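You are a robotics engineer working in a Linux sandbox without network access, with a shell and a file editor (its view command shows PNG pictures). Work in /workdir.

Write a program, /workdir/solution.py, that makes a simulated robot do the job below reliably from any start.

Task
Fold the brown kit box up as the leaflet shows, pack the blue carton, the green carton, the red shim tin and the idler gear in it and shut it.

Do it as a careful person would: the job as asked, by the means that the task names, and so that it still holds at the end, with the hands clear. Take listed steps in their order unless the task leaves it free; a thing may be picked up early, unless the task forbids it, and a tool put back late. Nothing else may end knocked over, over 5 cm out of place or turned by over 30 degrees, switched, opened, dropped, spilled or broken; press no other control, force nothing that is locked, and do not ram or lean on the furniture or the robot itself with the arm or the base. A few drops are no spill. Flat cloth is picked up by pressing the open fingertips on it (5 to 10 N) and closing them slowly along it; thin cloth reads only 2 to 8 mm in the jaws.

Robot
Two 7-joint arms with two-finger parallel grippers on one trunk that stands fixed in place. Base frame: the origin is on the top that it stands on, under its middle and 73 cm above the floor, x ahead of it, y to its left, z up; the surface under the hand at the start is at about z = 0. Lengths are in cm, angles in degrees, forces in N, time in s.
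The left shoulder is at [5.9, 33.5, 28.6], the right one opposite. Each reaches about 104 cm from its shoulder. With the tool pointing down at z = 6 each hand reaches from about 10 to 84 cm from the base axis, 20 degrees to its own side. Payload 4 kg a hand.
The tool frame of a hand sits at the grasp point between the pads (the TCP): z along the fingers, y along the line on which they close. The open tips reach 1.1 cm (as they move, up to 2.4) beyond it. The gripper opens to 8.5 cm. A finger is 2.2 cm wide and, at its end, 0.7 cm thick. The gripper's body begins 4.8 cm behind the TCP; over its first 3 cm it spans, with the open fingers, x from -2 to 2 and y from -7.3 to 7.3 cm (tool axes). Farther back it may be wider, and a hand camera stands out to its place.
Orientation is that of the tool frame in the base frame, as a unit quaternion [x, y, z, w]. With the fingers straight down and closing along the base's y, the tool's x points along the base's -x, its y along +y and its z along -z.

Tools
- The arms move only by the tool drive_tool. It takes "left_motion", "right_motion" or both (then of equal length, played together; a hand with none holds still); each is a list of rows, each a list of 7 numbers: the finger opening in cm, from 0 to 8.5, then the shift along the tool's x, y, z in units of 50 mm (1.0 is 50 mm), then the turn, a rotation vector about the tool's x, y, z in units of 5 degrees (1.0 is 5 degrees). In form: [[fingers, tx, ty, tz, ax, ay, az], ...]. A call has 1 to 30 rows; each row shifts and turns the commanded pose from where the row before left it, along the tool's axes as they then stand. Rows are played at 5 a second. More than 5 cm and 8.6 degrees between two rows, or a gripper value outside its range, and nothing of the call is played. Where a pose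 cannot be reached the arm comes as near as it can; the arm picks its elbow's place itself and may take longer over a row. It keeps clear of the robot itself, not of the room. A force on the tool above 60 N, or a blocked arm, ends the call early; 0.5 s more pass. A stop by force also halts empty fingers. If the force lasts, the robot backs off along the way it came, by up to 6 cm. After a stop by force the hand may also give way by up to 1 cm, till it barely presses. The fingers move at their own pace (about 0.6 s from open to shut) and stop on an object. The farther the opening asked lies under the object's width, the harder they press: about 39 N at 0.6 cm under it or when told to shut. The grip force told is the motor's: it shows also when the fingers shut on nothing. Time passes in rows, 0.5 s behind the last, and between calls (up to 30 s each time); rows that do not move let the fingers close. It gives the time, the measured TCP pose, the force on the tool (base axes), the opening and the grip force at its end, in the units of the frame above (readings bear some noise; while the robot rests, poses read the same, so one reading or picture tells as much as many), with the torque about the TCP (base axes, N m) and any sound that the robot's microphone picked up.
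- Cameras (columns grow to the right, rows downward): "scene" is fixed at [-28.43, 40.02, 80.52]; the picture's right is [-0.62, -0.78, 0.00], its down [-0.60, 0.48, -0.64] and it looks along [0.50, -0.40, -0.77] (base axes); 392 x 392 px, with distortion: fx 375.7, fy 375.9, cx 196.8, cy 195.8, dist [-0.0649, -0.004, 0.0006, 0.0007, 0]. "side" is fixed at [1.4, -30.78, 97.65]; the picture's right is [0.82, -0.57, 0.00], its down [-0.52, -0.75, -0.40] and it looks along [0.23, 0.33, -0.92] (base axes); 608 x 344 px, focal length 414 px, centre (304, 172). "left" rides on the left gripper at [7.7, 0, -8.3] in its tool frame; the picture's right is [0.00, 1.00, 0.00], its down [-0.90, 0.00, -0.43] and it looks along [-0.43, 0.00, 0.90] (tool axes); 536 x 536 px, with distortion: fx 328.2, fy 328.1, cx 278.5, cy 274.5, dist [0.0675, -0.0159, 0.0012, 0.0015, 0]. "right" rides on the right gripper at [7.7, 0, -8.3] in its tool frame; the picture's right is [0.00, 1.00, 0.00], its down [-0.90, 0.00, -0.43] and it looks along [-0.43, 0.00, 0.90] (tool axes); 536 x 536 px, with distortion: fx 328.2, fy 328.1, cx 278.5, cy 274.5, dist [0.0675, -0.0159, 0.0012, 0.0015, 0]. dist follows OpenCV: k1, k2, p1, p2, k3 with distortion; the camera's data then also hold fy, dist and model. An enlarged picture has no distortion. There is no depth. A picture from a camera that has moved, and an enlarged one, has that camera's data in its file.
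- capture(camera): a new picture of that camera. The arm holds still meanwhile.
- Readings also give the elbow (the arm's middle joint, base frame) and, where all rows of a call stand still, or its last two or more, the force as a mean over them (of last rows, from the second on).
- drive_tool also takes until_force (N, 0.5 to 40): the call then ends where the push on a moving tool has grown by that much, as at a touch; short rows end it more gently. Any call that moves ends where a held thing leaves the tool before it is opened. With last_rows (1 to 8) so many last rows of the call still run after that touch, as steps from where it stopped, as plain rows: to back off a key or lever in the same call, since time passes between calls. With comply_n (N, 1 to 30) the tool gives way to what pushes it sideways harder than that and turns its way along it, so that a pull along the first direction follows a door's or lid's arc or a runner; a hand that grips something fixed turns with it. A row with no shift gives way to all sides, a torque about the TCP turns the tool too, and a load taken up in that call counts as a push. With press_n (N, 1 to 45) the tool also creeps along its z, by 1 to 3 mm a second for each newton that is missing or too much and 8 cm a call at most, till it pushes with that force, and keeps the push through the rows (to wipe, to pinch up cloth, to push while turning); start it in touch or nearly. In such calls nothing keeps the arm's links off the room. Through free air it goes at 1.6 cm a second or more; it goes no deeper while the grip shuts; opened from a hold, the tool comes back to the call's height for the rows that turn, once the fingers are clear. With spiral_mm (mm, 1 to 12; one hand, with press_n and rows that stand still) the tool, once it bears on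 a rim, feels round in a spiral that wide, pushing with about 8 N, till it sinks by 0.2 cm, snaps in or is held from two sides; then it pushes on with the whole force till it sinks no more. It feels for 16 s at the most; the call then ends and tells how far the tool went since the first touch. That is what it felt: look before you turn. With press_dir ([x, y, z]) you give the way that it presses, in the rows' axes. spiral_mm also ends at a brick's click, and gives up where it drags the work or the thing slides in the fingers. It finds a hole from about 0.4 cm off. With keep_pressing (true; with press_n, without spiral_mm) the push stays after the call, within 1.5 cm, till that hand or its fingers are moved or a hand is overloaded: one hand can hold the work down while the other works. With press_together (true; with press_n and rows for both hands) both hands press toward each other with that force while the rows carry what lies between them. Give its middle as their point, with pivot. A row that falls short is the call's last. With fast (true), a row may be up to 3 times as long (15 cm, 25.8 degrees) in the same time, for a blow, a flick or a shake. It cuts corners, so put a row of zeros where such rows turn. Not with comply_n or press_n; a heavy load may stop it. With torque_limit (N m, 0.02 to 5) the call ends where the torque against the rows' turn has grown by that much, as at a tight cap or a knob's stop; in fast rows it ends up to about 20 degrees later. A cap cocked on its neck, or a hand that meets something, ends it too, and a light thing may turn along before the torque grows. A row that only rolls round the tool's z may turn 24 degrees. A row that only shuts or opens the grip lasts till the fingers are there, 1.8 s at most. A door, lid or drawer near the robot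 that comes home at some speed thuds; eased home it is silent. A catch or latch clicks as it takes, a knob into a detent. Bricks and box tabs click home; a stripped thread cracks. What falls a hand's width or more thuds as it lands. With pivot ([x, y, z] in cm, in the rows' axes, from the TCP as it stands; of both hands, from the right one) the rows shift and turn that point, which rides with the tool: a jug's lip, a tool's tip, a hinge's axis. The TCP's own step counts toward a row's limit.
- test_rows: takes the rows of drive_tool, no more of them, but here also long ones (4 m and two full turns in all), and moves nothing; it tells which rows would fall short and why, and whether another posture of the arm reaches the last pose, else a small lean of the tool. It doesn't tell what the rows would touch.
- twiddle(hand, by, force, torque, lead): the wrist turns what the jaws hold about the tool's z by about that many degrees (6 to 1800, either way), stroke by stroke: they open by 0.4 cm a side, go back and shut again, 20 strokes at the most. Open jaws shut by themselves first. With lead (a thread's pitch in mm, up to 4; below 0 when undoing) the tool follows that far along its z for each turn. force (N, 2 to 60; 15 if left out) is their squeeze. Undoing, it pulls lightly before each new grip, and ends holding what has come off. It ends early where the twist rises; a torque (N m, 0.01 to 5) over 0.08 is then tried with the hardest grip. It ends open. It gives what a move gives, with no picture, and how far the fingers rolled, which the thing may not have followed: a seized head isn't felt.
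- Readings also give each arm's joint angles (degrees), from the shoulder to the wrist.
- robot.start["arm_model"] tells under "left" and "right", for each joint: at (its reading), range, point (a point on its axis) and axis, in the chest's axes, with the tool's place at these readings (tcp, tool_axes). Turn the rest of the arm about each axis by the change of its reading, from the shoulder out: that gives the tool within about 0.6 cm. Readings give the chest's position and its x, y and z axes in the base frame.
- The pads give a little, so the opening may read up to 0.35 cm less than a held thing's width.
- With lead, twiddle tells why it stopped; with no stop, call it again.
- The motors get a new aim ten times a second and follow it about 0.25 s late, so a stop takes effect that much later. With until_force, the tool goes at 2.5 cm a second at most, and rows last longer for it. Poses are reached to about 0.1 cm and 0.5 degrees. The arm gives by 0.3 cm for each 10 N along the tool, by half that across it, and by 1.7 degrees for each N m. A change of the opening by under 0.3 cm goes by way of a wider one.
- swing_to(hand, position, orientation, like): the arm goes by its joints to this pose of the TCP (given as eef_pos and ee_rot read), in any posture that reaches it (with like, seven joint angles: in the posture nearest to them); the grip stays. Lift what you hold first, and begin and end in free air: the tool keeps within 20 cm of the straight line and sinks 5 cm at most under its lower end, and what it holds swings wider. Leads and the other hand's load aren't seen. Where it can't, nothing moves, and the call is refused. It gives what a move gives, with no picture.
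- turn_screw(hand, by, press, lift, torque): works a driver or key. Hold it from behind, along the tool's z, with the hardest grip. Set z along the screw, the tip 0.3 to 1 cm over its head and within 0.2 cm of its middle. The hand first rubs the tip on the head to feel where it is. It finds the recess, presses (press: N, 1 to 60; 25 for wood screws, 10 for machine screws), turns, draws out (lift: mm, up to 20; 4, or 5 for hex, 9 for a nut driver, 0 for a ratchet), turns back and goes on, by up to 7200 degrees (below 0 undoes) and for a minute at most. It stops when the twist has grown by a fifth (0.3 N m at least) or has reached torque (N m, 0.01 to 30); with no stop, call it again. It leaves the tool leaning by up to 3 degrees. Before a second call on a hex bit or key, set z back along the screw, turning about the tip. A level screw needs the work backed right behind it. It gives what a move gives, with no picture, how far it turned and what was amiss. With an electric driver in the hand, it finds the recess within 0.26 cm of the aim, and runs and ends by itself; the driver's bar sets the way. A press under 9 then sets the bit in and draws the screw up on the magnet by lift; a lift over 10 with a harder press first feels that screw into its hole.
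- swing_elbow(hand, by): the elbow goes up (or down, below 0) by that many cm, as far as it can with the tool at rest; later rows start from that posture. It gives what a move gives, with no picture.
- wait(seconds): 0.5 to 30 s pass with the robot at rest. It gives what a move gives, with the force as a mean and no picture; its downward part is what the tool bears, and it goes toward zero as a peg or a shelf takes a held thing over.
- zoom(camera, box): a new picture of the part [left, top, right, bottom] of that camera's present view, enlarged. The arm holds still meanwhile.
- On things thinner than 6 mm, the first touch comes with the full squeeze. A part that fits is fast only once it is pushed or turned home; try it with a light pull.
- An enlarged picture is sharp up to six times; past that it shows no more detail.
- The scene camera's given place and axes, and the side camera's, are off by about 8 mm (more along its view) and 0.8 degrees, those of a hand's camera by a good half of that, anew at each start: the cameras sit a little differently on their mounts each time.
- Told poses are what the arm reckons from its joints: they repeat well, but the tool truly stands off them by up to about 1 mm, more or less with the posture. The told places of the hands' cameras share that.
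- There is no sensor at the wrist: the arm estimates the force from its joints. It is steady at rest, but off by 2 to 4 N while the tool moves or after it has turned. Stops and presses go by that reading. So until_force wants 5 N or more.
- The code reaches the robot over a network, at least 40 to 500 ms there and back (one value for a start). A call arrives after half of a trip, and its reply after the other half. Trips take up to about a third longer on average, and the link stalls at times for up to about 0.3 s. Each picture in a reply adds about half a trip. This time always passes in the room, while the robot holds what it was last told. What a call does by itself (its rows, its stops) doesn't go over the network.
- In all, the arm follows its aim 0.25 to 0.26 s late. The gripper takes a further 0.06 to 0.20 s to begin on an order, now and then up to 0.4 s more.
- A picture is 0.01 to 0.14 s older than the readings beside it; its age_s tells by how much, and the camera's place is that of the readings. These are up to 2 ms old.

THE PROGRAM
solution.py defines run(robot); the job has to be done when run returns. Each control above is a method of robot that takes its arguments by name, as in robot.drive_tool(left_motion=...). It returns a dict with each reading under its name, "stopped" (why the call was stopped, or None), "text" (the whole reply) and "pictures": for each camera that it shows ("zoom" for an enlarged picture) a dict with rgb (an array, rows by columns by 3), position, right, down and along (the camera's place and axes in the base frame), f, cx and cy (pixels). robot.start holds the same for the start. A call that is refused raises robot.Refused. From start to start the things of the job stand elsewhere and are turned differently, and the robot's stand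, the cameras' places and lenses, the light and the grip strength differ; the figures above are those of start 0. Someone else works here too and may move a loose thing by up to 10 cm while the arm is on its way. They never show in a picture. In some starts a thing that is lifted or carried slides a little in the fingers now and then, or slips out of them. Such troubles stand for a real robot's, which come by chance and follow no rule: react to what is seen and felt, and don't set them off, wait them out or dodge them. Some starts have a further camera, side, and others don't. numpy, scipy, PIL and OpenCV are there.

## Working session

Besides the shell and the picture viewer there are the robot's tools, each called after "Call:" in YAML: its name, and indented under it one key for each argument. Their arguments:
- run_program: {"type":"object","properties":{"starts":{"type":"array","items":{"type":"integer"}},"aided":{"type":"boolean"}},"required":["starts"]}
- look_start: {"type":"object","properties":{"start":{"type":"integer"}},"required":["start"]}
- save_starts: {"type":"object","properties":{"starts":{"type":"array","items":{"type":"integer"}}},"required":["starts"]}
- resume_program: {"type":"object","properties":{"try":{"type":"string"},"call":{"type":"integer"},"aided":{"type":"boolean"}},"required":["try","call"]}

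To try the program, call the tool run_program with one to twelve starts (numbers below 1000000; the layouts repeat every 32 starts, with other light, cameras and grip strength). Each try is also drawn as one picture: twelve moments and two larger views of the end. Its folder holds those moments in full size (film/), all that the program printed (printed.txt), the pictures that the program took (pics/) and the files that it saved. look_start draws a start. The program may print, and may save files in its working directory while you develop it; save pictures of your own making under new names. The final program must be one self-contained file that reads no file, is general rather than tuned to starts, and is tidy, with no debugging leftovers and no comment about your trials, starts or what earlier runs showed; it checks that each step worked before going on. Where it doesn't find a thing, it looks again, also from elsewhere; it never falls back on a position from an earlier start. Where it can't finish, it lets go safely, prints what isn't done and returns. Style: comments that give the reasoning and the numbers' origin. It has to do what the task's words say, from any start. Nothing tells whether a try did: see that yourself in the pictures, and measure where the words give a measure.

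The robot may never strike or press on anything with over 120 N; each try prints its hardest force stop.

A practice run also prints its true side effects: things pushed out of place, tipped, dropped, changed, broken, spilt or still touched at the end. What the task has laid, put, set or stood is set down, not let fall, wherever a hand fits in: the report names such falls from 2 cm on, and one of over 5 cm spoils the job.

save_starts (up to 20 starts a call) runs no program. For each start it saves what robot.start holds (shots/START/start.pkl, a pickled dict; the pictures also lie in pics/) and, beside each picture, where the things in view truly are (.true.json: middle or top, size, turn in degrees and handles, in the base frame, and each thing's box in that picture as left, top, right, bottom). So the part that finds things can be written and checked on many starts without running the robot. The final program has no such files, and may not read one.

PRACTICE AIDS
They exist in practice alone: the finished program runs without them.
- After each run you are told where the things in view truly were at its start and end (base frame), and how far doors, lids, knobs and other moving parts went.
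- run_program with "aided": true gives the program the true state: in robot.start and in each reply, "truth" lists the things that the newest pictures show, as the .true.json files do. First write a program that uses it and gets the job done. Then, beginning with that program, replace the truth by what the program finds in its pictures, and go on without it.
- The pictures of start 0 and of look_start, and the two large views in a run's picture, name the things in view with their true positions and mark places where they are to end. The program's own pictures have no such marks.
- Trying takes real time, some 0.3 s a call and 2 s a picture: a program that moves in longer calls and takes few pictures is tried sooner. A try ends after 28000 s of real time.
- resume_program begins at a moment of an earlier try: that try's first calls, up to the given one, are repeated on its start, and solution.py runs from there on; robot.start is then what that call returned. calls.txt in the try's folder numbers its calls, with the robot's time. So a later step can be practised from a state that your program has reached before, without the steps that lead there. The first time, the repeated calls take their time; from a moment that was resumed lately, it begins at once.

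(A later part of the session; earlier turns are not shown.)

View /workdir/v/chk130.png

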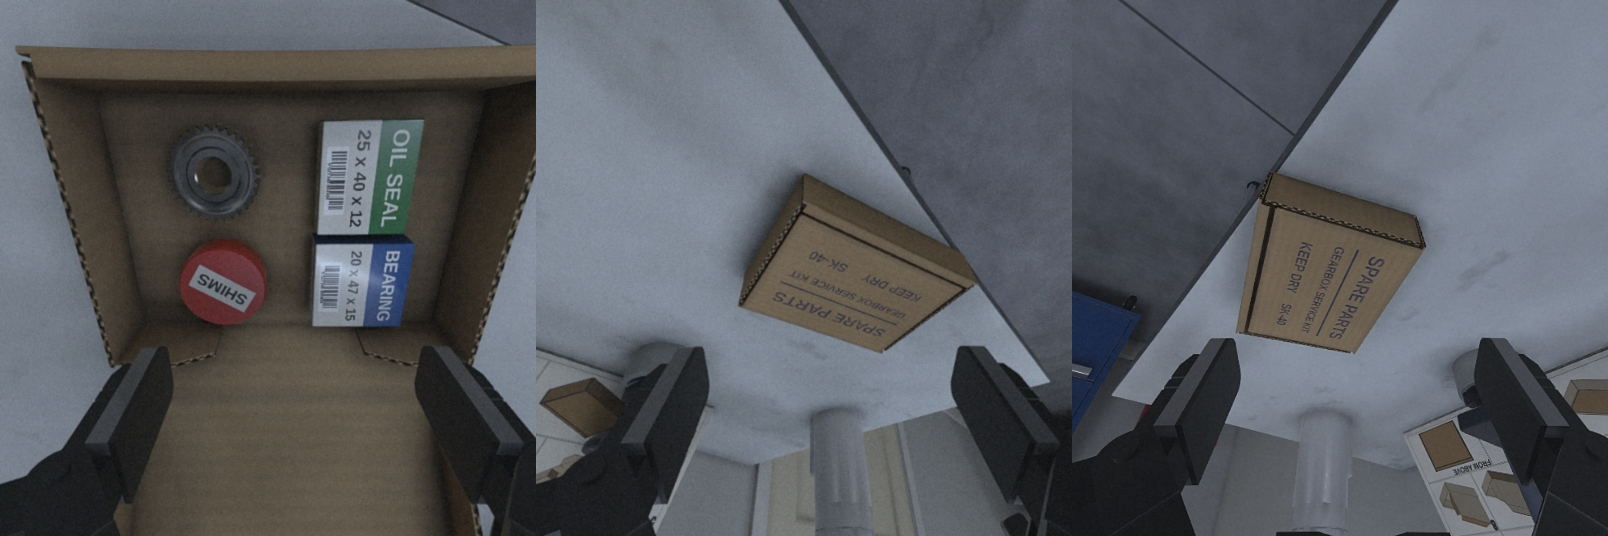

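Call:
run_program:
  starts: [137,138,139,140,141,142,143,144,145,146,147,148]

```text
start 137: the program ran to its end; ended at 546 s after 302 calls; force stops 0; side effects: none; picture: runs/085_start137/film.png
truly, at the start (base frame, cm): brown kit box middle [25.7, 3.5, 0.2], turned 103.0 degrees; blue carton middle [36.7, -13.2, 1.0], turned -58.0 degrees; brown kit box inside top [25.6, 3.5, 0.3], turned 103.0 degrees; green carton middle [26.5, -24.9, 0.9], turned -163.0 degrees; red shim tin middle [25.1, 35.2, 0.9], turned 176.0 degrees; idler gear middle [21.2, 21.8, 0.9], turned 155.0 degrees; brown kit box left front ear middle [37.3, -5.4, 0.2], turned to -0.0 degrees (shut 90.0, open 0.0); brown kit box right front ear middle [32.2, 16.6, 0.2], turned to -0.0 degrees (shut 90.0, open 0.0); brown kit box left side middle [28.3, -7.5, 0.2], turned to 0.0 degrees (shut 90.0, open 0.0); brown kit box inner wall middle [39.4, 6.7, 0.2], turned to -0.0 degrees (shut 90.0, open 0.0); brown kit box wall top middle [37.0, 6.1, 0.2], turned to -0.0 degrees (shut 90.0, open 0.0); brown kit box front wall middle [34.6, 5.6, 0.2], turned to -0.0 degrees (shut 90.0, open 0.0); brown kit box right side middle [23.2, 14.5, 0.2], turned to 0.0 degrees (shut 90.0, open 0.0); brown kit box left back ear middle [19.5, -9.5, 0.2], turned to 0.0 degrees (shut 90.0, open 0.0); brown kit box right back ear middle [14.4, 12.5, 0.2], turned to 0.0 degrees (shut 90.0, open 0.0)
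truly, at the end (base frame, cm): brown kit box middle [30.7, -1.2, 0.2], turned 110.0 degrees; blue carton middle [31.8, 3.0, 1.3], turned -70.0 degrees; brown kit box inside top [30.6, -1.3, 0.3], turned 110.0 degrees; green carton middle [34.1, -3.9, 1.2], turned -161.0 degrees; red shim tin middle [26.5, 1.3, 1.2], turned -166.0 degrees; idler gear middle [29.2, -5.7, 1.2], turned -166.0 degrees; brown kit box right front ear middle [34.8, 7.1, 2.3], turned to 89.5 degrees (shut 90.0, open 0.0); brown kit box left lid wing middle [33.2, -9.4, 2.8], turned to 94.9 degrees (shut 90.0, open 0.0); brown kit box left side middle [33.8, -9.8, 2.3], turned to 89.2 degrees (shut 90.0, open 0.0); brown kit box wall top middle [37.0, 1.0, 4.5], turned to 84.0 degrees (shut 90.0, open 0.0); brown kit box left front ear middle [39.1, -5.1, 2.3], turned to 89.5 degrees (shut 90.0, open 0.0); brown kit box front wall middle [37.3, 1.1, 2.3], turned to 89.3 degrees (shut 90.0, open 0.0); brown kit box right lid wing middle [27.4, 6.7, 2.8], turned to 95.2 degrees (shut 90.0, open 0.0); brown kit box lid flap middle [36.2, 0.7, 2.6], turned to 86.0 degrees (shut 90.0, open 0.0); brown kit box inner wall middle [36.6, 0.9, 2.4], turned to 95.0 degrees (shut 90.0, open 0.0); brown kit box right side middle [27.7, 7.4, 2.3], turned to 89.2 degrees (shut 90.0, open 0.0)
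truly, parts that move: brown kit box left front ear turns from 90 (shut) to 0 (open) degrees: -0 at the start, -68.4 to 160.3 on the way, 89.5 at the end; brown kit box right front ear turns from 90 (shut) to 0 (open) degrees: -0 at the start, -68.9 to 161.6 on the way, 89.5 at the end; brown kit box left side turns from 90 (shut) to 0 (open) degrees: 0 at the start, -0.1 to 157.7 on the way, 89.2 at the end; brown kit box inner wall turns from 90 (shut) to 0 (open) degrees: -0 at the start, -0 to 109.6 on the way, 95 at the end; brown kit box wall top turns from 90 (shut) to 0 (open) degrees: -0 at the start, -0 to 97.8 on the way, 84 at the end; brown kit box front wall turns from 90 (shut) to 0 (open) degrees: -0 at the start, -0 to 90.7 on the way, 89.3 at the end; brown kit box right side turns from 90 (shut) to 0 (open) degrees: 0 at the start, 0 to 157.8 on the way, 89.2 at the end; brown kit box left back ear turns from 90 (shut) to 0 (open) degrees: 0 at the start, -68.4 to 163.3 on the way, 89.4 at the end
The box is folded, packed and shut.

start 138: the program ran to its end; ended at 508 s after 267 calls; force stops 0; side effects: none; picture: runs/085_start138/film.png
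truly, at the start (base frame, cm): brown kit box middle [24.1, 2.4, 0.2], turned 88.0 degrees; blue carton middle [30.8, -18.4, 1.0], turned -50.0 degrees; brown kit box inside top [24.0, 2.4, 0.3], turned 88.0 degrees; green carton middle [11.0, -22.6, 0.9], turned 148.0 degrees; red shim tin middle [33.1, 19.8, 0.9], turned -100.0 degrees; idler gear middle [24.4, 21.4, 0.9], turned -47.0 degrees; brown kit box right front ear middle [33.7, 13.5, 0.2], turned to -0.0 degrees (shut 90.0, open 0.0); brown kit box inner wall middle [38.1, 2.1, 0.2], turned to 0.0 degrees (shut 90.0, open 0.0); brown kit box left front ear middle [33.1, -9.1, 0.2], turned to -0.0 degrees (shut 90.0, open 0.0); brown kit box wall top middle [35.7, 2.1, 0.2], turned to -0.0 degrees (shut 90.0, open 0.0); brown kit box front wall middle [33.2, 2.2, 0.2], turned to -0.0 degrees (shut 90.0, open 0.0); brown kit box right side middle [24.4, 13.7, 0.2], turned to 0.0 degrees (shut 90.0, open 0.0); brown kit box left side middle [23.8, -8.9, 0.2], turned to 0.0 degrees (shut 90.0, open 0.0); brown kit box left back ear middle [14.8, -8.6, 0.2], turned to 0.0 degrees (shut 90.0, open 0.0); brown kit box right back ear middle [15.4, 14.0, 0.2], turned to 0.0 degrees (shut 90.0, open 0.0)
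truly, at the end (base frame, cm): brown kit box middle [31.2, -1.1, 0.2], turned 110.0 degrees; blue carton middle [26.8, 1.4, 1.3], turned -70.0 degrees; brown kit box inside top [31.0, -1.2, 0.3], turned 110.0 degrees; green carton middle [34.6, -3.8, 1.2], turned -71.0 degrees; red shim tin middle [32.3, 3.1, 1.2], turned -71.0 degrees; idler gear middle [29.5, -5.7, 1.2], turned -18.0 degrees; brown kit box left lid wing middle [33.6, -9.4, 2.8], turned to 94.2 degrees (shut 90.0, open 0.0); brown kit box right front ear middle [35.2, 7.2, 2.3], turned to 89.5 degrees (shut 90.0, open 0.0); brown kit box left side middle [34.3, -9.8, 2.3], turned to 89.1 degrees (shut 90.0, open 0.0); brown kit box wall top middle [37.4, 1.1, 4.5], turned to 82.6 degrees (shut 90.0, open 0.0); brown kit box left front ear middle [39.6, -5.0, 2.3], turned to 89.5 degrees (shut 90.0, open 0.0); brown kit box lid flap middle [36.6, 0.8, 2.7], turned to 86.4 degrees (shut 90.0, open 0.0); brown kit box right lid wing middle [27.9, 6.8, 2.8], turned to 94.6 degrees (shut 90.0, open 0.0); brown kit box front wall middle [37.7, 1.2, 2.3], turned to 89.4 degrees (shut 90.0, open 0.0); brown kit box inner wall middle [37.0, 0.9, 2.4], turned to 96.4 degrees (shut 90.0, open 0.0); brown kit box right side middle [28.1, 7.5, 2.3], turned to 89.1 degrees (shut 90.0, open 0.0)
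truly, parts that move: brown kit box right front ear turns from 90 (shut) to 0 (open) degrees: -0 at the start, -68.5 to 159.9 on the way, 89.5 at the end; brown kit box inner wall turns from 90 (shut) to 0 (open) degrees: 0 at the start, 0 to 111.9 on the way, 96.4 at the end; brown kit box left front ear turns from 90 (shut) to 0 (open) degrees: -0 at the start, -69.5 to 158.1 on the way, 89.5 at the end; brown kit box wall top turns from 90 (shut) to 0 (open) degrees: -0 at the start, -0 to 96.9 on the way, 82.6 at the end; brown kit box front wall turns from 90 (shut) to 0 (open) degrees: -0 at the start, -0 to 90.7 on the way, 89.4 at the end; brown kit box right side turns from 90 (shut) to 0 (open) degrees: 0 at the start, 0 to 157.7 on the way, 89.1 at the end; brown kit box left side turns from 90 (shut) to 0 (open) degrees: 0 at the start, 0 to 158 on the way, 89.1 at the end; brown kit box left back ear turns from 90 (shut) to 0 (open) degrees: 0 at the start, -69.5 to 161.7 on the way, 89.4 at the end
The box is folded, packed and shut.

start 139: the program ran to its end; ended at 563 s after 296 calls; force stops 0; side effects: none; picture: runs/085_start139/film.png
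truly, at the start (base frame, cm): brown kit box middle [25.6, 2.9, 0.2], turned 82.0 degrees; blue carton middle [30.6, -28.5, 1.0], turned -157.0 degrees; brown kit box inside top [25.4, 2.9, 0.3], turned 82.0 degrees; green carton middle [9.3, -15.0, 0.9], turned -42.0 degrees; red shim tin middle [27.8, 22.2, 0.9], turned -34.0 degrees; idler gear middle [0.2, 20.5, 0.9], turned -34.0 degrees; brown kit box left front ear middle [33.2, -9.6, 0.2], turned to -0.0 degrees (shut 90.0, open 0.0); brown kit box inner wall middle [39.4, 0.9, 0.2], turned to -0.0 degrees (shut 90.0, open 0.0); brown kit box wall top middle [37.0, 1.3, 0.2], turned to -0.0 degrees (shut 90.0, open 0.0); brown kit box front wall middle [34.6, 1.6, 0.2], turned to -0.0 degrees (shut 90.0, open 0.0); brown kit box left side middle [24.0, -8.3, 0.2], turned to 0.0 degrees (shut 90.0, open 0.0); brown kit box right front ear middle [36.3, 12.8, 0.2], turned to -0.0 degrees (shut 90.0, open 0.0); brown kit box right side middle [27.1, 14.1, 0.2], turned to 0.0 degrees (shut 90.0, open 0.0); brown kit box left back ear middle [15.1, -7.1, 0.2], turned to 0.0 degrees (shut 90.0, open 0.0); brown kit box back wall middle [16.6, 4.1, 0.2], turned to -0.0 degrees (shut 90.0, open 0.0); brown kit box right back ear middle [18.2, 15.3, 0.2], turned to 0.0 degrees (shut 90.0, open 0.0)
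truly, at the end (base frame, cm): brown kit box middle [31.2, -1.3, 0.2], turned 109.0 degrees; blue carton middle [32.4, 3.1, 1.3], turned -161.0 degrees; brown kit box inside top [31.1, -1.3, 0.3], turned 109.0 degrees; green carton middle [27.0, 1.3, 1.2], turned -71.0 degrees; red shim tin middle [34.7, -3.7, 1.2], turned -6.0 degrees; idler gear middle [29.3, -5.7, 1.2], turned 105.0 degrees; brown kit box left lid wing middle [33.6, -9.5, 2.8], turned to 95.1 degrees (shut 90.0, open 0.0); brown kit box right front ear middle [35.3, 7.0, 2.3], turned to 89.5 degrees (shut 90.0, open 0.0); brown kit box left side middle [34.2, -10.0, 2.3], turned to 89.2 degrees (shut 90.0, open 0.0); brown kit box wall top middle [37.5, 0.9, 4.5], turned to 86.1 degrees (shut 90.0, open 0.0); brown kit box left front ear middle [39.6, -5.2, 2.3], turned to 89.5 degrees (shut 90.0, open 0.0); brown kit box right lid wing middle [28.0, 6.7, 2.8], turned to 95.1 degrees (shut 90.0, open 0.0); brown kit box front wall middle [37.8, 1.0, 2.3], turned to 89.3 degrees (shut 90.0, open 0.0); brown kit box lid flap middle [36.7, 0.6, 2.6], turned to 86.0 degrees (shut 90.0, open 0.0); brown kit box right side middle [28.2, 7.4, 2.3], turned to 89.2 degrees (shut 90.0, open 0.0); brown kit box inner wall middle [37.1, 0.8, 2.4], turned to 92.9 degrees (shut 90.0, open 0.0)
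truly, parts that move: brown kit box left front ear turns from 90 (shut) to 0 (open) degrees: -0 at the start, -68.3 to 159.1 on the way, 89.5 at the end; brown kit box inner wall turns from 90 (shut) to 0 (open) degrees: -0 at the start, -0 to 108.3 on the way, 92.9 at the end; brown kit box wall top turns from 90 (shut) to 0 (open) degrees: -0 at the start, -0 to 97.3 on the way, 86.1 at the end; brown kit box front wall turns from 90 (shut) to 0 (open) degrees: -0 at the start, -0 to 90.7 on the way, 89.3 at the end; brown kit box left side turns from 90 (shut) to 0 (open) degrees: 0 at the start, 0 to 157.6 on the way, 89.2 at the end; brown kit box right front ear turns from 90 (shut) to 0 (open) degrees: -0 at the start, -67.1 to 160.7 on the way, 89.5 at the end; brown kit box right side turns from 90 (shut) to 0 (open) degrees: 0 at the start, 0 to 157.3 on the way, 89.2 at the end; brown kit box left back ear turns from 90 (shut) to 0 (open) degrees: 0 at the start, -68.3 to 160.5 on the way, 89.4 at the end
The box is folded, packed and shut.

start 140: the program ran to its end; ended at 552 s after 289 calls; force stops 0; side effects: none; picture: runs/085_start140/film.png
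truly, at the start (base frame, cm): brown kit box middle [21.7, -7.4, 0.2], turned 119.0 degrees; blue carton middle [35.3, -24.2, 1.0], turned 86.0 degrees; brown kit box inside top [21.6, -7.5, 0.3], turned 119.0 degrees; green carton middle [22.9, -30.9, 0.9], turned 80.0 degrees; red shim tin middle [21.6, 17.3, 0.9], turned -125.0 degrees; idler gear middle [16.3, 26.4, 0.9], turned 111.0 degrees; brown kit box left front ear middle [35.3, -12.8, 0.2], turned to -0.0 degrees (shut 90.0, open 0.0); brown kit box left side middle [27.2, -17.3, 0.2], turned to 0.0 degrees (shut 90.0, open 0.0); brown kit box inner wall middle [34.0, -0.6, 0.2], turned to 0.0 degrees (shut 90.0, open 0.0); brown kit box wall top middle [31.9, -1.8, 0.2], turned to -0.0 degrees (shut 90.0, open 0.0); brown kit box left back ear middle [19.3, -21.7, 0.2], turned to 0.0 degrees (shut 90.0, open 0.0); brown kit box front wall middle [29.7, -3.0, 0.2], turned to -0.0 degrees (shut 90.0, open 0.0); brown kit box right front ear middle [24.4, 7.0, 0.2], turned to -0.0 degrees (shut 90.0, open 0.0)
truly, at the end (base frame, cm): brown kit box middle [30.9, -1.1, 0.2], turned 110.0 degrees; blue carton middle [32.1, 3.1, 1.3], turned 110.0 degrees; brown kit box inside top [30.7, -1.1, 0.3], turned 110.0 degrees; green carton middle [26.6, 1.2, 1.2], turned 111.0 degrees; red shim tin middle [34.7, -3.8, 1.2], turned -79.0 degrees; idler gear middle [29.5, -5.7, 1.2], turned 161.0 degrees; brown kit box left lid wing middle [33.3, -9.3, 2.8], turned to 94.6 degrees (shut 90.0, open 0.0); brown kit box right front ear middle [34.9, 7.2, 2.3], turned to 89.5 degrees (shut 90.0, open 0.0); brown kit box left side middle [33.9, -9.7, 2.3], turned to 89.1 degrees (shut 90.0, open 0.0); brown kit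 box wall top middle [37.1, 1.2, 4.5], turned to 82.2 degrees (shut 90.0, open 0.0); brown kit box left front ear middle [39.2, -4.9, 2.3], turned to 89.5 degrees (shut 90.0, open 0.0); brown kit box lid flap middle [36.3, 0.9, 2.7], turned to 86.4 degrees (shut 90.0, open 0.0); brown kit box right lid wing middle [27.6, 6.9, 2.8], turned to 94.6 degrees (shut 90.0, open 0.0); brown kit box front wall middle [37.4, 1.3, 2.3], turned to 89.4 degrees (shut 90.0, open 0.0); brown kit box inner wall middle [36.7, 1.0, 2.4], turned to 96.8 degrees (shut 90.0, open 0.0); brown kit box right side middle [27.8, 7.6, 2.3], turned to 89.1 degrees (shut 90.0, open 0.0)
truly, parts that move: brown kit box left front ear turns from 90 (shut) to 0 (open) degrees: -0 at the start, -69.5 to 161.8 on the way, 89.5 at the end; brown kit box left side turns from 90 (shut) to 0 (open) degrees: 0 at the start, -0.1 to 158 on the way, 89.1 at the end; brown kit box inner wall turns from 90 (shut) to 0 (open) degrees: 0 at the start, 0 to 111.3 on the way, 96.8 at the end; brown kit box wall top turns from 90 (shut) to 0 (open) degrees: -0 at the start, -0 to 97.5 on the way, 82.2 at the end; brown kit box left back ear turns from 90 (shut) to 0 (open) degrees: 0 at the start, -69.5 to 166.7 on the way, 89.4 at the end; brown kit box front wall turns from 90 (shut) to 0 (open) degrees: -0 at the start, -0 to 90.7 on the way, 89.4 at the end; brown kit box right front ear turns from 90 (shut) to 0 (open) degrees: -0 at the start, -70.4 to 159.3 on the way, 89.5 at the end; brown kit box right side turns from 90 (shut) to 0 (open) degrees: 0 at the start, 0 to 158.3 on the way, 89.1 at the end
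The box is folded, packed and shut.

start 141: the program ran to its end; ended at 524 s after 286 calls; force stops 0; side effects: none; picture: runs/085_start141/film.png
truly, at the start (base frame, cm): brown kit box middle [24.2, 5.0, 0.2], turned 109.0 degrees; blue carton middle [28.7, -22.1, 1.0], turned -47.0 degrees; brown kit box inside top [24.0, 5.0, 0.3], turned 109.0 degrees; green carton middle [11.2, -19.0, 0.9], turned 162.0 degrees; red shim tin middle [31.6, 29.0, 0.9], turned -112.0 degrees; idler gear middle [23.5, 24.6, 0.9], turned 50.0 degrees; brown kit box left front ear middle [36.6, -2.7, 0.2], turned to -0.0 degrees (shut 90.0, open 0.0); brown kit box left side middle [27.8, -5.7, 0.2], turned to 0.0 degrees (shut 90.0, open 0.0); brown kit box wall top middle [35.2, 8.7, 0.2], turned to -0.0 degrees (shut 90.0, open 0.0); brown kit box inner wall middle [37.5, 9.5, 0.2], turned to 0.0 degrees (shut 90.0, open 0.0); brown kit box left back ear middle [19.2, -8.5, 0.2], turned to 0.0 degrees (shut 90.0, open 0.0); brown kit box front wall middle [32.8, 7.9, 0.2], turned to -0.0 degrees (shut 90.0, open 0.0); brown kit box right front ear middle [29.4, 18.7, 0.2], turned to -0.0 degrees (shut 90.0, open 0.0); brown kit box back wall middle [15.6, 2.1, 0.2], turned to -0.0 degrees (shut 90.0, open 0.0); brown kit box left lid wing middle [10.5, -10.4, 0.2], turned to 0.0 degrees (shut 90.0, open 0.0); brown kit box right side middle [20.6, 15.8, 0.2], turned to 0.0 degrees (shut 90.0, open 0.0)
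truly, at the end (base frame, cm): brown kit box middle [31.0, -1.1, 0.2], turned 110.0 degrees; blue carton middle [34.6, -3.8, 1.3], turned -70.0 degrees; brown kit box inside top [30.9, -1.2, 0.3], turned 110.0 degrees; green carton middle [29.4, -5.6, 1.2], turned -71.0 degrees; red shim tin middle [32.1, 3.2, 1.2], turned -95.0 degrees; idler gear middle [26.9, 1.3, 1.2], turned 79.0 degrees; brown kit box left lid wing middle [33.5, -9.4, 2.7], turned to 94.3 degrees (shut 90.0, open 0.0); brown kit box right front ear middle [35.0, 7.2, 2.3], turned to 89.5 degrees (shut 90.0, open 0.0); brown kit box left side middle [34.1, -9.8, 2.3], turned to 89.2 degrees (shut 90.0, open 0.0); brown kit box wall top middle [37.2, 1.1, 4.5], turned to 80.6 degrees (shut 90.0, open 0.0); brown kit box left front ear middle [39.4, -5.0, 2.3], turned to 89.5 degrees (shut 90.0, open 0.0); brown kit box front wall middle [37.5, 1.2, 2.3], turned to 89.4 degrees (shut 90.0, open 0.0); brown kit box inner wall middle [36.9, 1.0, 2.5], turned to 98.3 degrees (shut 90.0, open 0.0); brown kit box right lid wing middle [27.7, 6.8, 2.7], turned to 94.3 degrees (shut 90.0, open 0.0); brown kit box lid flap middle [36.5, 0.8, 2.5], turned to 85.7 degrees (shut 90.0, open 0.0); brown kit box right side middle [27.9, 7.5, 2.3], turned to 89.2 degrees (shut 90.0, open 0.0)
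truly, parts that move: brown kit box left front ear turns from 90 (shut) to 0 (open) degrees: -0 at the start, -69.8 to 160.4 on the way, 89.5 at the end; brown kit box left side turns from 90 (shut) to 0 (open) degrees: 0 at the start, -0.1 to 158.1 on the way, 89.2 at the end; brown kit box wall top turns from 90 (shut) to 0 (open) degrees: -0 at the start, -0 to 97.8 on the way, 80.6 at the end; brown kit box inner wall turns from 90 (shut) to 0 (open) degrees: 0 at the start, 0 to 110.2 on the way, 98.3 at the end; brown kit box left back ear turns from 90 (shut) to 0 (open) degrees: 0 at the start, -69.8 to 162.7 on the way, 89.6 at the end; brown kit box front wall turns from 90 (shut) to 0 (open) degrees: -0 at the start, -0 to 90.7 on the way, 89.4 at the end; brown kit box right front ear turns from 90 (shut) to 0 (open) degrees: -0 at the start, -68.4 to 159.3 on the way, 89.5 at the end; brown kit box back wall turns from 90 (shut) to 0 (open) degrees: -0 at the start, -0.5 to 90.6 on the way, 87.1 at the end
Trouble while trying to pack the parts: the red shim tin has moved
The box is folded, packed and shut.

start 142: the program ran to its end; ended at 551 s after 288 calls; force stops 0; side effects: none; picture: runs/085_start142/film.png
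truly, at the start (base frame, cm): brown kit box middle [20.9, 4.0, 0.2], turned 92.0 degrees; blue carton middle [26.3, -18.2, 1.0], turned 170.0 degrees; brown kit box inside top [20.8, 4.0, 0.3], turned 92.0 degrees; green carton middle [18.5, -27.6, 0.9], turned -107.0 degrees; red shim tin middle [35.7, 21.9, 0.9], turned 135.0 degrees; idler gear middle [27.1, 23.0, 0.9], turned 162.0 degrees; brown kit box left front ear middle [30.7, -6.9, 0.2], turned to -0.0 degrees (shut 90.0, open 0.0); brown kit box inner wall middle [34.9, 4.6, 0.2], turned to 0.0 degrees (shut 90.0, open 0.0); brown kit box wall top middle [32.5, 4.5, 0.2], turned to -0.0 degrees (shut 90.0, open 0.0); brown kit box left side middle [21.4, -7.3, 0.2], turned to 0.0 degrees (shut 90.0, open 0.0); brown kit box front wall middle [30.0, 4.4, 0.2], turned to -0.0 degrees (shut 90.0, open 0.0); brown kit box right front ear middle [29.7, 15.7, 0.2], turned to -0.0 degrees (shut 90.0, open 0.0); brown kit box left back ear middle [12.4, -7.6, 0.2], turned to 0.0 degrees (shut 90.0, open 0.0); brown kit box right side middle [20.5, 15.3, 0.2], turned to 0.0 degrees (shut 90.0, open 0.0); brown kit box back wall middle [11.9, 3.6, 0.2], turned to -0.0 degrees (shut 90.0, open 0.0)
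truly, at the end (base frame, cm): brown kit box middle [31.1, -1.2, 0.2], turned 110.0 degrees; blue carton middle [34.4, -3.9, 1.3], turned -159.0 degrees; brown kit box inside top [30.9, -1.3, 0.3], turned 110.0 degrees; green carton middle [29.4, -5.9, 1.2], turned -69.0 degrees; red shim tin middle [32.4, 3.2, 1.2], turned 166.0 degrees; idler gear middle [27.3, 1.2, 1.2], turned -168.0 degrees; brown kit box right front ear middle [35.0, 7.1, 2.3], turned to 89.5 degrees (shut 90.0, open 0.0); brown kit box left lid wing middle [33.5, -9.4, 2.7], turned to 95.3 degrees (shut 90.0, open 0.0); brown kit box left side middle [34.2, -9.9, 2.3], turned to 89.4 degrees (shut 90.0, open 0.0); brown kit box wall top middle [37.3, 1.0, 4.5], turned to 84.9 degrees (shut 90.0, open 0.0); brown kit box left front ear middle [39.5, -5.1, 2.3], turned to 89.5 degrees (shut 90.0, open 0.0); brown kit box front wall middle [37.6, 1.1, 2.3], turned to 89.3 degrees (shut 90.0, open 0.0); brown kit box inner wall middle [36.9, 0.9, 2.4], turned to 94.1 degrees (shut 90.0, open 0.0); brown kit box right lid wing middle [27.7, 6.6, 2.7], turned to 95.0 degrees (shut 90.0, open 0.0); brown kit box right side middle [27.9, 7.4, 2.3], turned to 89.4 degrees (shut 90.0, open 0.0); brown kit box lid flap middle [36.5, 0.7, 2.4], turned to 85.3 degrees (shut 90.0, open 0.0)
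truly, parts that move: brown kit box left front ear turns from 90 (shut) to 0 (open) degrees: -0 at the start, -69.6 to 158.7 on the way, 89.5 at the end; brown kit box inner wall turns from 90 (shut) to 0 (open) degrees: 0 at the start, 0 to 109.4 on the way, 94.1 at the end; brown kit box wall top turns from 90 (shut) to 0 (open) degrees: -0 at the start, -0 to 97.6 on the way, 84.9 at the end; brown kit box left side turns from 90 (shut) to 0 (open) degrees: 0 at the start, -0.1 to 158 on the way, 89.4 at the end; brown kit box front wall turns from 90 (shut) to 0 (open) degrees: -0 at the start, -0.1 to 90.7 on the way, 89.3 at the end; brown kit box right front ear turns from 90 (shut) to 0 (open) degrees: -0 at the start, -68.4 to 159.6 on the way, 89.5 at the end; brown kit box left back ear turns from 90 (shut) to 0 (open) degrees: 0 at the start, -69.6 to 162.7 on the way, 89.5 at the end; brown kit box right side turns from 90 (shut) to 0 (open) degrees: 0 at the start, 0 to 157.7 on the way, 89.4 at the end
The box is folded, packed and shut.

start 143: the program ran to its end; ended at 543 s after 290 calls; force stops 0; side effects: none; picture: runs/085_start143/film.png
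truly, at the start (base frame, cm): brown kit box middle [21.8, 3.6, 0.2], turned 98.0 degrees; blue carton middle [0.0, -18.7, 1.0], turned -8.0 degrees; brown kit box inside top [21.7, 3.6, 0.3], turned 98.0 degrees; green carton middle [18.8, -15.9, 0.9], turned -5.0 degrees; red shim tin middle [27.6, 26.1, 0.9], turned -165.0 degrees; idler gear middle [15.2, 35.5, 0.9], turned -25.0 degrees; brown kit box left front ear middle [32.6, -6.3, 0.2], turned to -0.0 degrees (shut 90.0, open 0.0); brown kit box inner wall middle [35.7, 5.6, 0.2], turned to 0.0 degrees (shut 90.0, open 0.0); brown kit box wall top middle [33.3, 5.2, 0.2], turned to -0.0 degrees (shut 90.0, open 0.0); brown kit box front wall middle [30.8, 4.9, 0.2], turned to -0.0 degrees (shut 90.0, open 0.0); brown kit box left side middle [23.4, -7.6, 0.2], turned to 0.0 degrees (shut 90.0, open 0.0); brown kit box right front ear middle [29.4, 16.1, 0.2], turned to -0.0 degrees (shut 90.0, open 0.0); brown kit box left back ear middle [14.5, -8.9, 0.2], turned to 0.0 degrees (shut 90.0, open 0.0); brown kit box right side middle [20.2, 14.8, 0.2], turned to 0.0 degrees (shut 90.0, open 0.0); brown kit box back wall middle [12.9, 2.3, 0.2], turned to -0.0 degrees (shut 90.0, open 0.0)
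truly, at the end (base frame, cm): brown kit box middle [31.0, -1.2, 0.2], turned 109.0 degrees; blue carton middle [26.6, 1.5, 1.3], turned 109.0 degrees; brown kit box inside top [30.8, -1.2, 0.3], turned 109.0 degrees; green carton middle [32.0, 3.2, 1.2], turned 19.0 degrees; red shim tin middle [34.8, -4.0, 1.2], turned -135.0 degrees; idler gear middle [29.1, -5.8, 1.2], turned 14.0 degrees; brown kit box left lid wing middle [33.4, -9.4, 2.8], turned to 94.9 degrees (shut 90.0, open 0.0); brown kit box right front ear middle [35.0, 7.1, 2.3], turned to 89.5 degrees (shut 90.0, open 0.0); brown kit box left side middle [34.0, -9.8, 2.3], turned to 89.1 degrees (shut 90.0, open 0.0); brown kit box wall top middle [37.2, 1.0, 4.5], turned to 84.4 degrees (shut 90.0, open 0.0); brown kit box left front ear middle [39.3, -5.1, 2.3], turned to 89.5 degrees (shut 90.0, open 0.0); brown kit box right lid wing middle [27.7, 6.8, 2.8], turned to 95.0 degrees (shut 90.0, open 0.0); brown kit box lid flap middle [36.4, 0.7, 2.7], turned to 86.3 degrees (shut 90.0, open 0.0); brown kit box front wall middle [37.5, 1.1, 2.3], turned to 89.3 degrees (shut 90.0, open 0.0); brown kit box right side middle [27.9, 7.5, 2.3], turned to 89.1 degrees (shut 90.0, open 0.0); brown kit box inner wall middle [36.8, 0.9, 2.4], turned to 94.6 degrees (shut 90.0, open 0.0)
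truly, parts that move: brown kit box left front ear turns from 90 (shut) to 0 (open) degrees: -0 at the start, -68.9 to 160.6 on the way, 89.5 at the end; brown kit box inner wall turns from 90 (shut) to 0 (open) degrees: 0 at the start, 0 to 109 on the way, 94.6 at the end; brown kit box wall top turns from 90 (shut) to 0 (open) degrees: -0 at the start, -0 to 97.6 on the way, 84.4 at the end; brown kit box front wall turns from 90 (shut) to 0 (open) degrees: -0 at the start, -0 to 90.7 on the way, 89.3 at the end; brown kit box left side turns from 90 (shut) to 0 (open) degrees: 0 at the start, -0.1 to 157.8 on the way, 89.1 at the end; brown kit box right front ear turns from 90 (shut) to 0 (open) degrees: -0 at the start, -70.6 to 161.1 on the way, 89.5 at the end; brown kit box left back ear turns from 90 (shut) to 0 (open) degrees: 0 at the start, -68.8 to 164.5 on the way, 89.4 at the end; brown kit box right side turns from 90 (shut) to 0 (open) degrees: 0 at the start, 0 to 158.3 on the way, 89.1 at the end
The box is folded, packed and shut.

start 144: the program ran to its end; ended at 524 s after 270 calls; force stops 0; side effects: none; picture: runs/085_start144/film.png
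truly, at the start (base frame, cm): brown kit box middle [21.2, -3.4, 0.2], turned 92.0 degrees; blue carton middle [28.7, -37.4, 1.0], turned -131.0 degrees; brown kit box inside top [21.0, -3.4, 0.3], turned 92.0 degrees; green carton middle [0.4, -21.8, 0.9], turned 123.0 degrees; red shim tin middle [3.5, 22.0, 0.9], turned 160.0 degrees; idler gear middle [14.4, 16.0, 0.9], turned 162.0 degrees; brown kit box right front ear middle [30.2, 8.2, 0.2], turned to -0.0 degrees (shut 90.0, open 0.0); brown kit box inner wall middle [35.2, -3.0, 0.2], turned to -0.0 degrees (shut 90.0, open 0.0); brown kit box wall top middle [32.8, -3.1, 0.2], turned to -0.0 degrees (shut 90.0, open 0.0); brown kit box front wall middle [30.3, -3.1, 0.2], turned to -0.0 degrees (shut 90.0, open 0.0); brown kit box right side middle [20.9, 7.9, 0.2], turned to 0.0 degrees (shut 90.0, open 0.0); brown kit box left front ear middle [30.8, -14.4, 0.2], turned to -0.0 degrees (shut 90.0, open 0.0); brown kit box right back ear middle [11.9, 7.6, 0.2], turned to 0.0 degrees (shut 90.0, open 0.0); brown kit box left side middle [21.5, -14.7, 0.2], turned to 0.0 degrees (shut 90.0, open 0.0); brown kit box back wall middle [12.1, -3.6, 0.2], turned to -0.0 degrees (shut 90.0, open 0.0)
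truly, at the end (base frame, cm): brown kit box middle [30.8, -1.2, 0.2], turned 109.0 degrees; blue carton middle [32.2, 3.3, 1.3], turned -71.0 degrees; brown kit box inside top [30.7, -1.3, 0.3], turned 109.0 degrees; green carton middle [26.7, 1.5, 1.2], turned 19.0 degrees; red shim tin middle [29.1, -5.6, 1.2], turned -142.0 degrees; idler gear middle [34.4, -3.6, 1.2], turned 141.0 degrees; brown kit box right front ear middle [35.0, 7.0, 2.3], turned to 89.5 degrees (shut 90.0, open 0.0); brown kit box left lid wing middle [33.2, -9.5, 2.6], turned to 94.7 degrees (shut 90.0, open 0.0); brown kit box left side middle [33.8, -9.9, 2.3], turned to 89.5 degrees (shut 90.0, open 0.0); brown kit box wall top middle [37.1, 1.0, 4.5], turned to 85.2 degrees (shut 90.0, open 0.0); brown kit box left front ear middle [39.2, -5.2, 2.3], turned to 89.5 degrees (shut 90.0, open 0.0); brown kit box front wall middle [37.4, 1.1, 2.3], turned to 89.3 degrees (shut 90.0, open 0.0); brown kit box right side middle [27.8, 7.5, 2.3], turned to 89.5 degrees (shut 90.0, open 0.0); brown kit box inner wall middle [36.7, 0.8, 2.4], turned to 93.8 degrees (shut 90.0, open 0.0); brown kit box right lid wing middle [27.6, 6.7, 2.6], turned to 94.4 degrees (shut 90.0, open 0.0); brown kit box lid flap middle [36.3, 0.7, 2.2], turned to 85.5 degrees (shut 90.0, open 0.0)
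truly, parts that move: brown kit box right front ear turns from 90 (shut) to 0 (open) degrees: -0 at the start, -68.9 to 160 on the way, 89.5 at the end; brown kit box inner wall turns from 90 (shut) to 0 (open) degrees: -0 at the start, -0 to 109.4 on the way, 93.8 at the end; brown kit box wall top turns from 90 (shut) to 0 (open) degrees: -0 at the start, -0 to 97.6 on the way, 85.2 at the end; brown kit box front wall turns from 90 (shut) to 0 (open) degrees: -0 at the start, -0 to 90.7 on the way, 89.3 at the end; brown kit box right side turns from 90 (shut) to 0 (open) degrees: 0 at the start, 0 to 157.8 on the way, 89.5 at the end; brown kit box left front ear turns from 90 (shut) to 0 (open) degrees: -0 at the start, -72.6 to 159.2 on the way, 89.5 at the end; brown kit box right back ear turns from 90 (shut) to 0 (open) degrees: 0 at the start, -68.9 to 162.8 on the way, 90.4 at the end; brown kit box left side turns from 90 (shut) to 0 (open) degrees: 0 at the start, 0 to 159 on the way, 89.5 at the end
The box is folded, packed and shut.

start 145: the program ran to its end; ended at 711 s after 377 calls; force stops 0; side effects: none; picture: runs/085_start145/film.png
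truly, at the start (base frame, cm): brown kit box middle [14.5, 6.6, 0.2], turned -93.0 degrees; blue carton middle [25.3, 24.0, 1.0], turned -40.0 degrees; brown kit box inside top [14.7, 6.6, 0.3], turned -93.0 degrees; green carton middle [16.6, 31.6, 0.9], turned 161.0 degrees; red shim tin middle [19.0, -23.0, 0.9], turned -34.0 degrees; idler gear middle [27.3, -15.6, 0.9], turned 107.0 degrees; leaflet middle [53.2, 5.7, 13.3], turned -87.0 degrees; brown kit box right lid wing middle [31.8, -4.8, 0.2], turned to 0.0 degrees (shut 90.0, open 0.0); brown kit box lid flap middle [40.2, 5.1, 0.2], turned to 0.0 degrees (shut 90.0, open 0.0); door lever middle [67.2, 66.1, 29.1], turned to -0.0 degrees (shut 0.0, open 40.0); brown kit box lid middle [32.1, 5.5, 0.2], turned to -0.0 degrees (shut 90.0, open 0.0); brown kit box right back ear middle [22.9, -5.2, 0.2], turned to 0.0 degrees (shut 90.0, open 0.0); brown kit box back wall middle [23.6, 6.0, 0.2], turned to -0.0 degrees (shut 90.0, open 0.0); brown kit box left lid wing middle [33.0, 15.8, 0.2], turned to 0.0 degrees (shut 90.0, open 0.0); brown kit box right side middle [13.9, -4.7, 0.2], turned to 0.0 degrees (shut 90.0, open 0.0); brown kit box left back ear middle [24.2, 17.3, 0.2], turned to 0.0 degrees (shut 90.0, open 0.0)
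truly, at the end (base frame, cm): brown kit box middle [31.4, -1.1, 0.2], turned 111.0 degrees; blue carton middle [32.7, 3.2, 1.3], turned 22.0 degrees; green carton middle [29.2, -6.0, 1.2], turned -158.0 degrees; red shim tin middle [35.1, -3.8, 1.2], turned -31.0 degrees; idler gear middle [26.9, 0.8, 1.2], turned 108.0 degrees; brown kit box left lid wing middle [34.0, -9.3, 2.8], turned to 94.9 degrees (shut 90.0, open 0.0); brown kit box right front ear middle [35.2, 7.3, 2.3], turned to 89.5 degrees (shut 90.0, open 0.0); brown kit box left side middle [34.7, -9.7, 2.3], turned to 89.1 degrees (shut 90.0, open 0.0); brown kit box wall top middle [37.5, 1.3, 4.5], turned to 85.4 degrees (shut 90.0, open 0.0); leaflet middle [54.0, 5.3, 13.3], turned -88.0 degrees; brown kit box left front ear middle [39.9, -4.8, 2.3], turned to 89.5 degrees (shut 90.0, open 0.0); brown kit box lid flap middle [36.8, 1.0, 2.7], turned to 86.4 degrees (shut 90.0, open 0.0); brown kit box front wall middle [37.8, 1.4, 2.3], turned to 89.3 degrees (shut 90.0, open 0.0); brown kit box inner wall middle [37.2, 1.1, 2.4], turned to 93.6 degrees (shut 90.0, open 0.0); brown kit box right lid wing middle [27.9, 6.7, 2.8], turned to 95.0 degrees (shut 90.0, open 0.0); brown kit box right side middle [28.1, 7.5, 2.3], turned to 89.1 degrees (shut 90.0, open 0.0)
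truly, parts that move: brown kit box right lid wing turns from 90 (shut) to 0 (open) degrees: 0 at the start, -0.2 to 172 on the way, 95 at the end; brown kit box lid flap turns from 90 (shut) to 0 (open) degrees: 0 at the start, -2.1 to 104 on the way, 86.4 at the end; door lever turns from 0 (shut) to 40 (open) degrees: -0 at the start, -0 to -0 on the way, -0 at the end; brown kit box lid turns from 90 (shut) to 0 (open) degrees: -0 at the start, -0.4 to 93.1 on the way, 93.1 at the end; brown kit box right back ear turns from 90 (shut) to 0 (open) degrees: 0 at the start, -71.1 to 160.1 on the way, 89.4 at the end; brown kit box back wall turns from 90 (shut) to 0 (open) degrees: -0 at the start, -0.6 to 90.6 on the way, 87.1 at the end; brown kit box left lid wing turns from 90 (shut) to 0 (open) degrees: 0 at the start, -0.2 to 172 on the way, 94.9 at the end; brown kit box right side turns from 90 (shut) to 0 (open) degrees: 0 at the start, 0 to 158.5 on the way, 89.1 at the end
The box is folded, packed and shut.

start 146: the program ran to its end; ended at 492 s after 264 calls; force stops 0; side effects: none; picture: runs/085_start146/film.png
truly, at the start (base frame, cm): brown kit box middle [18.1, 2.9, 0.2], turned 103.0 degrees; blue carton middle [26.0, -28.5, 1.0], turned -41.0 degrees; brown kit box inside top [18.0, 2.9, 0.3], turned 103.0 degrees; green carton middle [18.4, -20.0, 0.9], turned -146.0 degrees; red shim tin middle [19.7, 28.6, 0.9], turned 144.0 degrees; idler gear middle [34.7, 26.6, 0.9], turned 112.0 degrees; brown kit box left front ear middle [29.7, -6.0, 0.2], turned to -0.0 degrees (shut 90.0, open 0.0); brown kit box inner wall middle [31.8, 6.0, 0.2], turned to 0.0 degrees (shut 90.0, open 0.0); brown kit box right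 front ear middle [24.7, 16.0, 0.2], turned to -0.0 degrees (shut 90.0, open 0.0); brown kit box wall top middle [29.4, 5.5, 0.2], turned to -0.0 degrees (shut 90.0, open 0.0); brown kit box front wall middle [27.0, 4.9, 0.2], turned to -0.0 degrees (shut 90.0, open 0.0); brown kit box left side middle [20.7, -8.1, 0.2], turned to 0.0 degrees (shut 90.0, open 0.0); brown kit box right side middle [15.6, 13.9, 0.2], turned to 0.0 degrees (shut 90.0, open 0.0); brown kit box left back ear middle [11.9, -10.1, 0.2], turned to 0.0 degrees (shut 90.0, open 0.0)
truly, at the end (base frame, cm): brown kit box middle [31.1, -1.3, 0.2], turned 110.0 degrees; blue carton middle [34.5, -3.9, 1.3], turned -70.0 degrees; brown kit box inside top [31.0, -1.4, 0.3], turned 110.0 degrees; green carton middle [26.8, 1.2, 1.2], turned -71.0 degrees; red shim tin middle [29.3, -5.7, 1.2], turned 173.0 degrees; idler gear middle [32.4, 3.1, 1.2], turned 143.0 degrees; brown kit box right front ear middle [35.1, 7.0, 2.3], turned to 89.5 degrees (shut 90.0, open 0.0); brown kit box left lid wing middle [33.7, -9.5, 2.7], turned to 94.7 degrees (shut 90.0, open 0.0); brown kit box left side middle [34.3, -9.9, 2.3], turned to 89.6 degrees (shut 90.0, open 0.0); brown kit box wall top middle [37.4, 1.0, 4.5], turned to 86.4 degrees (shut 90.0, open 0.0); brown kit box left front ear middle [39.6, -5.1, 2.3], turned to 89.5 degrees (shut 90.0, open 0.0); brown kit box front wall middle [37.7, 1.1, 2.3], turned to 89.3 degrees (shut 90.0, open 0.0); brown kit box lid flap middle [36.6, 0.7, 2.5], turned to 85.8 degrees (shut 90.0, open 0.0); brown kit box inner wall middle [37.0, 0.8, 2.4], turned to 92.6 degrees (shut 90.0, open 0.0); brown kit box right lid wing middle [27.8, 6.6, 2.8], turned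 to 95.1 degrees (shut 90.0, open 0.0); brown kit box right side middle [28.0, 7.3, 2.3], turned to 90.0 degrees (shut 90.0, open 0.0)
truly, parts that move: brown kit box left front ear turns from 90 (shut) to 0 (open) degrees: -0 at the start, -72.5 to 160.9 on the way, 89.5 at the end; brown kit box inner wall turns from 90 (shut) to 0 (open) degrees: 0 at the start, 0 to 108.9 on the way, 92.6 at the end; brown kit box right front ear turns from 90 (shut) to 0 (open) degrees: -0 at the start, -69.2 to 160.3 on the way, 89.5 at the end; brown kit box wall top turns from 90 (shut) to 0 (open) degrees: -0 at the start, -0 to 98 on the way, 86.4 at the end; brown kit box front wall turns from 90 (shut) to 0 (open) degrees: -0 at the start, -0 to 90.7 on the way, 89.3 at the end; brown kit box left side turns from 90 (shut) to 0 (open) degrees: 0 at the start, 0 to 158.9 on the way, 89.6 at the end; brown kit box right side turns from 90 (shut) to 0 (open) degrees: 0 at the start, 0 to 157.9 on the way, 90 at the end; brown kit box left back ear turns from 90 (shut) to 0 (open) degrees: 0 at the start, -72.4 to 161.9 on the way, 89.3 at the end
The box is folded, packed and shut.

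start 147: the program ran to its end; ended at 715 s after 322 calls; force stops 0; side effects: none; picture: runs/085_start147/film.png
truly, at the start (base frame, cm): brown kit box middle [20.6, -1.6, 0.2], turned 58.0 degrees; blue carton middle [34.4, -22.9, 1.0], turned -80.0 degrees; brown kit box inside top [20.4, -1.5, 0.3], turned 58.0 degrees; green carton middle [9.2, -23.5, 0.9], turned -107.0 degrees; red shim tin middle [22.4, 35.3, 0.9], turned 36.0 degrees; idler gear middle [21.1, 22.9, 0.9], turned -113.0 degrees; brown kit box inner wall middle [32.5, -9.0, 0.2], turned to 0.0 degrees (shut 90.0, open 0.0); brown kit box wall top middle [30.4, -7.7, 0.2], turned to -0.0 degrees (shut 90.0, open 0.0); brown kit box front wall middle [28.3, -6.4, 0.2], turned to -0.0 degrees (shut 90.0, open 0.0); brown kit box right front ear middle [34.4, 3.1, 0.2], turned to -0.0 degrees (shut 90.0, open 0.0); brown kit box left front ear middle [22.5, -16.1, 0.2], turned to -0.0 degrees (shut 90.0, open 0.0); brown kit box right side middle [26.5, 8.0, 0.2], turned to 0.0 degrees (shut 90.0, open 0.0); brown kit box left side middle [14.6, -11.2, 0.2], turned to 0.0 degrees (shut 90.0, open 0.0); brown kit box right back ear middle [18.9, 12.8, 0.2], turned to 0.0 degrees (shut 90.0, open 0.0); brown kit box back wall middle [12.9, 3.2, 0.2], turned to -0.0 degrees (shut 90.0, open 0.0)
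truly, at the end (base frame, cm): brown kit box middle [31.2, -1.3, 0.2], turned 110.0 degrees; blue carton middle [32.6, 3.3, 1.3], turned -71.0 degrees; brown kit box inside top [31.1, -1.4, 0.3], turned 110.0 degrees; green carton middle [29.2, -5.7, 1.2], turned -161.0 degrees; red shim tin middle [26.7, 1.2, 1.2], turned 54.0 degrees; idler gear middle [34.7, -3.8, 1.2], turned -62.0 degrees; brown kit box left lid wing middle [33.8, -9.5, 2.7], turned to 94.9 degrees (shut 90.0, open 0.0); brown kit box right front ear middle [35.2, 7.0, 2.3], turned to 89.5 degrees (shut 90.0, open 0.0); brown kit box left side middle [34.4, -9.9, 2.3], turned to 89.5 degrees (shut 90.0, open 0.0); brown kit box wall top middle [37.4, 1.0, 4.5], turned to 87.2 degrees (shut 90.0, open 0.0); brown kit box left front ear middle [39.7, -5.1, 2.3], turned to 89.5 degrees (shut 90.0, open 0.0); brown kit box front wall middle [37.7, 1.1, 2.3], turned to 89.3 degrees (shut 90.0, open 0.0); brown kit box right lid wing middle [27.8, 6.6, 2.7], turned to 95.0 degrees (shut 90.0, open 0.0); brown kit box lid flap middle [36.6, 0.7, 2.5], turned to 85.7 degrees (shut 90.0, open 0.0); brown kit box inner wall middle [37.1, 0.9, 2.4], turned to 91.9 degrees (shut 90.0, open 0.0); brown kit box right side middle [28.1, 7.3, 2.3], turned to 89.7 degrees (shut 90.0, open 0.0)
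truly, parts that move: brown kit box inner wall turns from 90 (shut) to 0 (open) degrees: 0 at the start, 0 to 108.1 on the way, 91.9 at the end; brown kit box wall top turns from 90 (shut) to 0 (open) degrees: -0 at the start, -0.2 to 97.4 on the way, 87.2 at the end; brown kit box front wall turns from 90 (shut) to 0 (open) degrees: -0 at the start, -0.1 to 90.6 on the way, 89.3 at the end; brown kit box right front ear turns from 90 (shut) to 0 (open) degrees: -0 at the start, -68.2 to 161.1 on the way, 89.5 at the end; brown kit box left front ear turns from 90 (shut) to 0 (open) degrees: -0 at the start, -69.3 to 160.4 on the way, 89.5 at the end; brown kit box right side turns from 90 (shut) to 0 (open) degrees: 0 at the start, -0.1 to 157.6 on the way, 89.7 at the end; brown kit box left side turns from 90 (shut) to 0 (open) degrees: 0 at the start, 0 to 157.9 on the way, 89.5 at the end; brown kit box right back ear turns from 90 (shut) to 0 (open) degrees: 0 at the start, -68.1 to 165.1 on the way, 89.3 at the end
Trouble while trying to pack the parts: the blue carton slipped out
The box is folded, packed and shut.

start 148: the program ran to its end; ended at 622 s after 313 calls; force stops 0; side effects: none; picture: runs/085_start148/film.png
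truly, at the start (base frame, cm): brown kit box middle [21.6, 5.4, 0.2], turned 118.0 degrees; blue carton middle [6.3, -17.8, 1.0], turned 63.0 degrees; brown kit box inside top [21.4, 5.4, 0.3], turned 118.0 degrees; green carton middle [18.0, -27.7, 0.9], turned -80.0 degrees; red shim tin middle [21.4, 23.1, 0.9], turned 88.0 degrees; idler gear middle [36.5, 32.3, 0.9], turned -84.0 degrees; brown kit box left front ear middle [35.1, -0.2, 0.2], turned to -0.0 degrees (shut 90.0, open 0.0); brown kit box left side middle [26.9, -4.5, 0.2], turned to 0.0 degrees (shut 90.0, open 0.0); brown kit box inner wall middle [33.9, 12.0, 0.2], turned to 0.0 degrees (shut 90.0, open 0.0); brown kit box wall top middle [31.8, 10.9, 0.2], turned to -0.0 degrees (shut 90.0, open 0.0); brown kit box right front ear middle [24.5, 19.8, 0.2], turned to -0.0 degrees (shut 90.0, open 0.0); brown kit box front wall middle [29.6, 9.7, 0.2], turned to -0.0 degrees (shut 90.0, open 0.0); brown kit box left back ear middle [18.9, -8.8, 0.2], turned to 0.0 degrees (shut 90.0, open 0.0)
truly, at the end (base frame, cm): brown kit box middle [31.0, -1.3, 0.2], turned 109.0 degrees; blue carton middle [34.4, -3.9, 1.3], turned 19.0 degrees; brown kit box inside top [30.9, -1.4, 0.3], turned 109.0 degrees; green carton middle [29.3, -5.9, 1.2], turned -71.0 degrees; red shim tin middle [26.6, 1.0, 1.2], turned 68.0 degrees; idler gear middle [32.5, 3.1, 1.2], turned -64.0 degrees; brown kit box left lid wing middle [33.5, -9.5, 2.7], turned to 94.9 degrees (shut 90.0, open 0.0); brown kit box right front ear middle [35.1, 7.0, 2.3], turned to 89.5 degrees (shut 90.0, open 0.0); brown kit box left side middle [34.1, -10.0, 2.3], turned to 89.3 degrees (shut 90.0, open 0.0); brown kit box wall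 top middle [37.3, 0.9, 4.5], turned to 84.7 degrees (shut 90.0, open 0.0); brown kit box left front ear middle [39.4, -5.2, 2.3], turned to 89.5 degrees (shut 90.0, open 0.0); brown kit box front wall middle [37.6, 1.0, 2.3], turned to 89.3 degrees (shut 90.0, open 0.0); brown kit box right lid wing middle [27.8, 6.6, 2.7], turned to 94.8 degrees (shut 90.0, open 0.0); brown kit box inner wall middle [36.9, 0.8, 2.4], turned to 94.3 degrees (shut 90.0, open 0.0); brown kit box right side middle [28.0, 7.4, 2.3], turned to 89.3 degrees (shut 90.0, open 0.0); brown kit box lid flap middle [36.5, 0.6, 2.5], turned to 85.6 degrees (shut 90.0, open 0.0)
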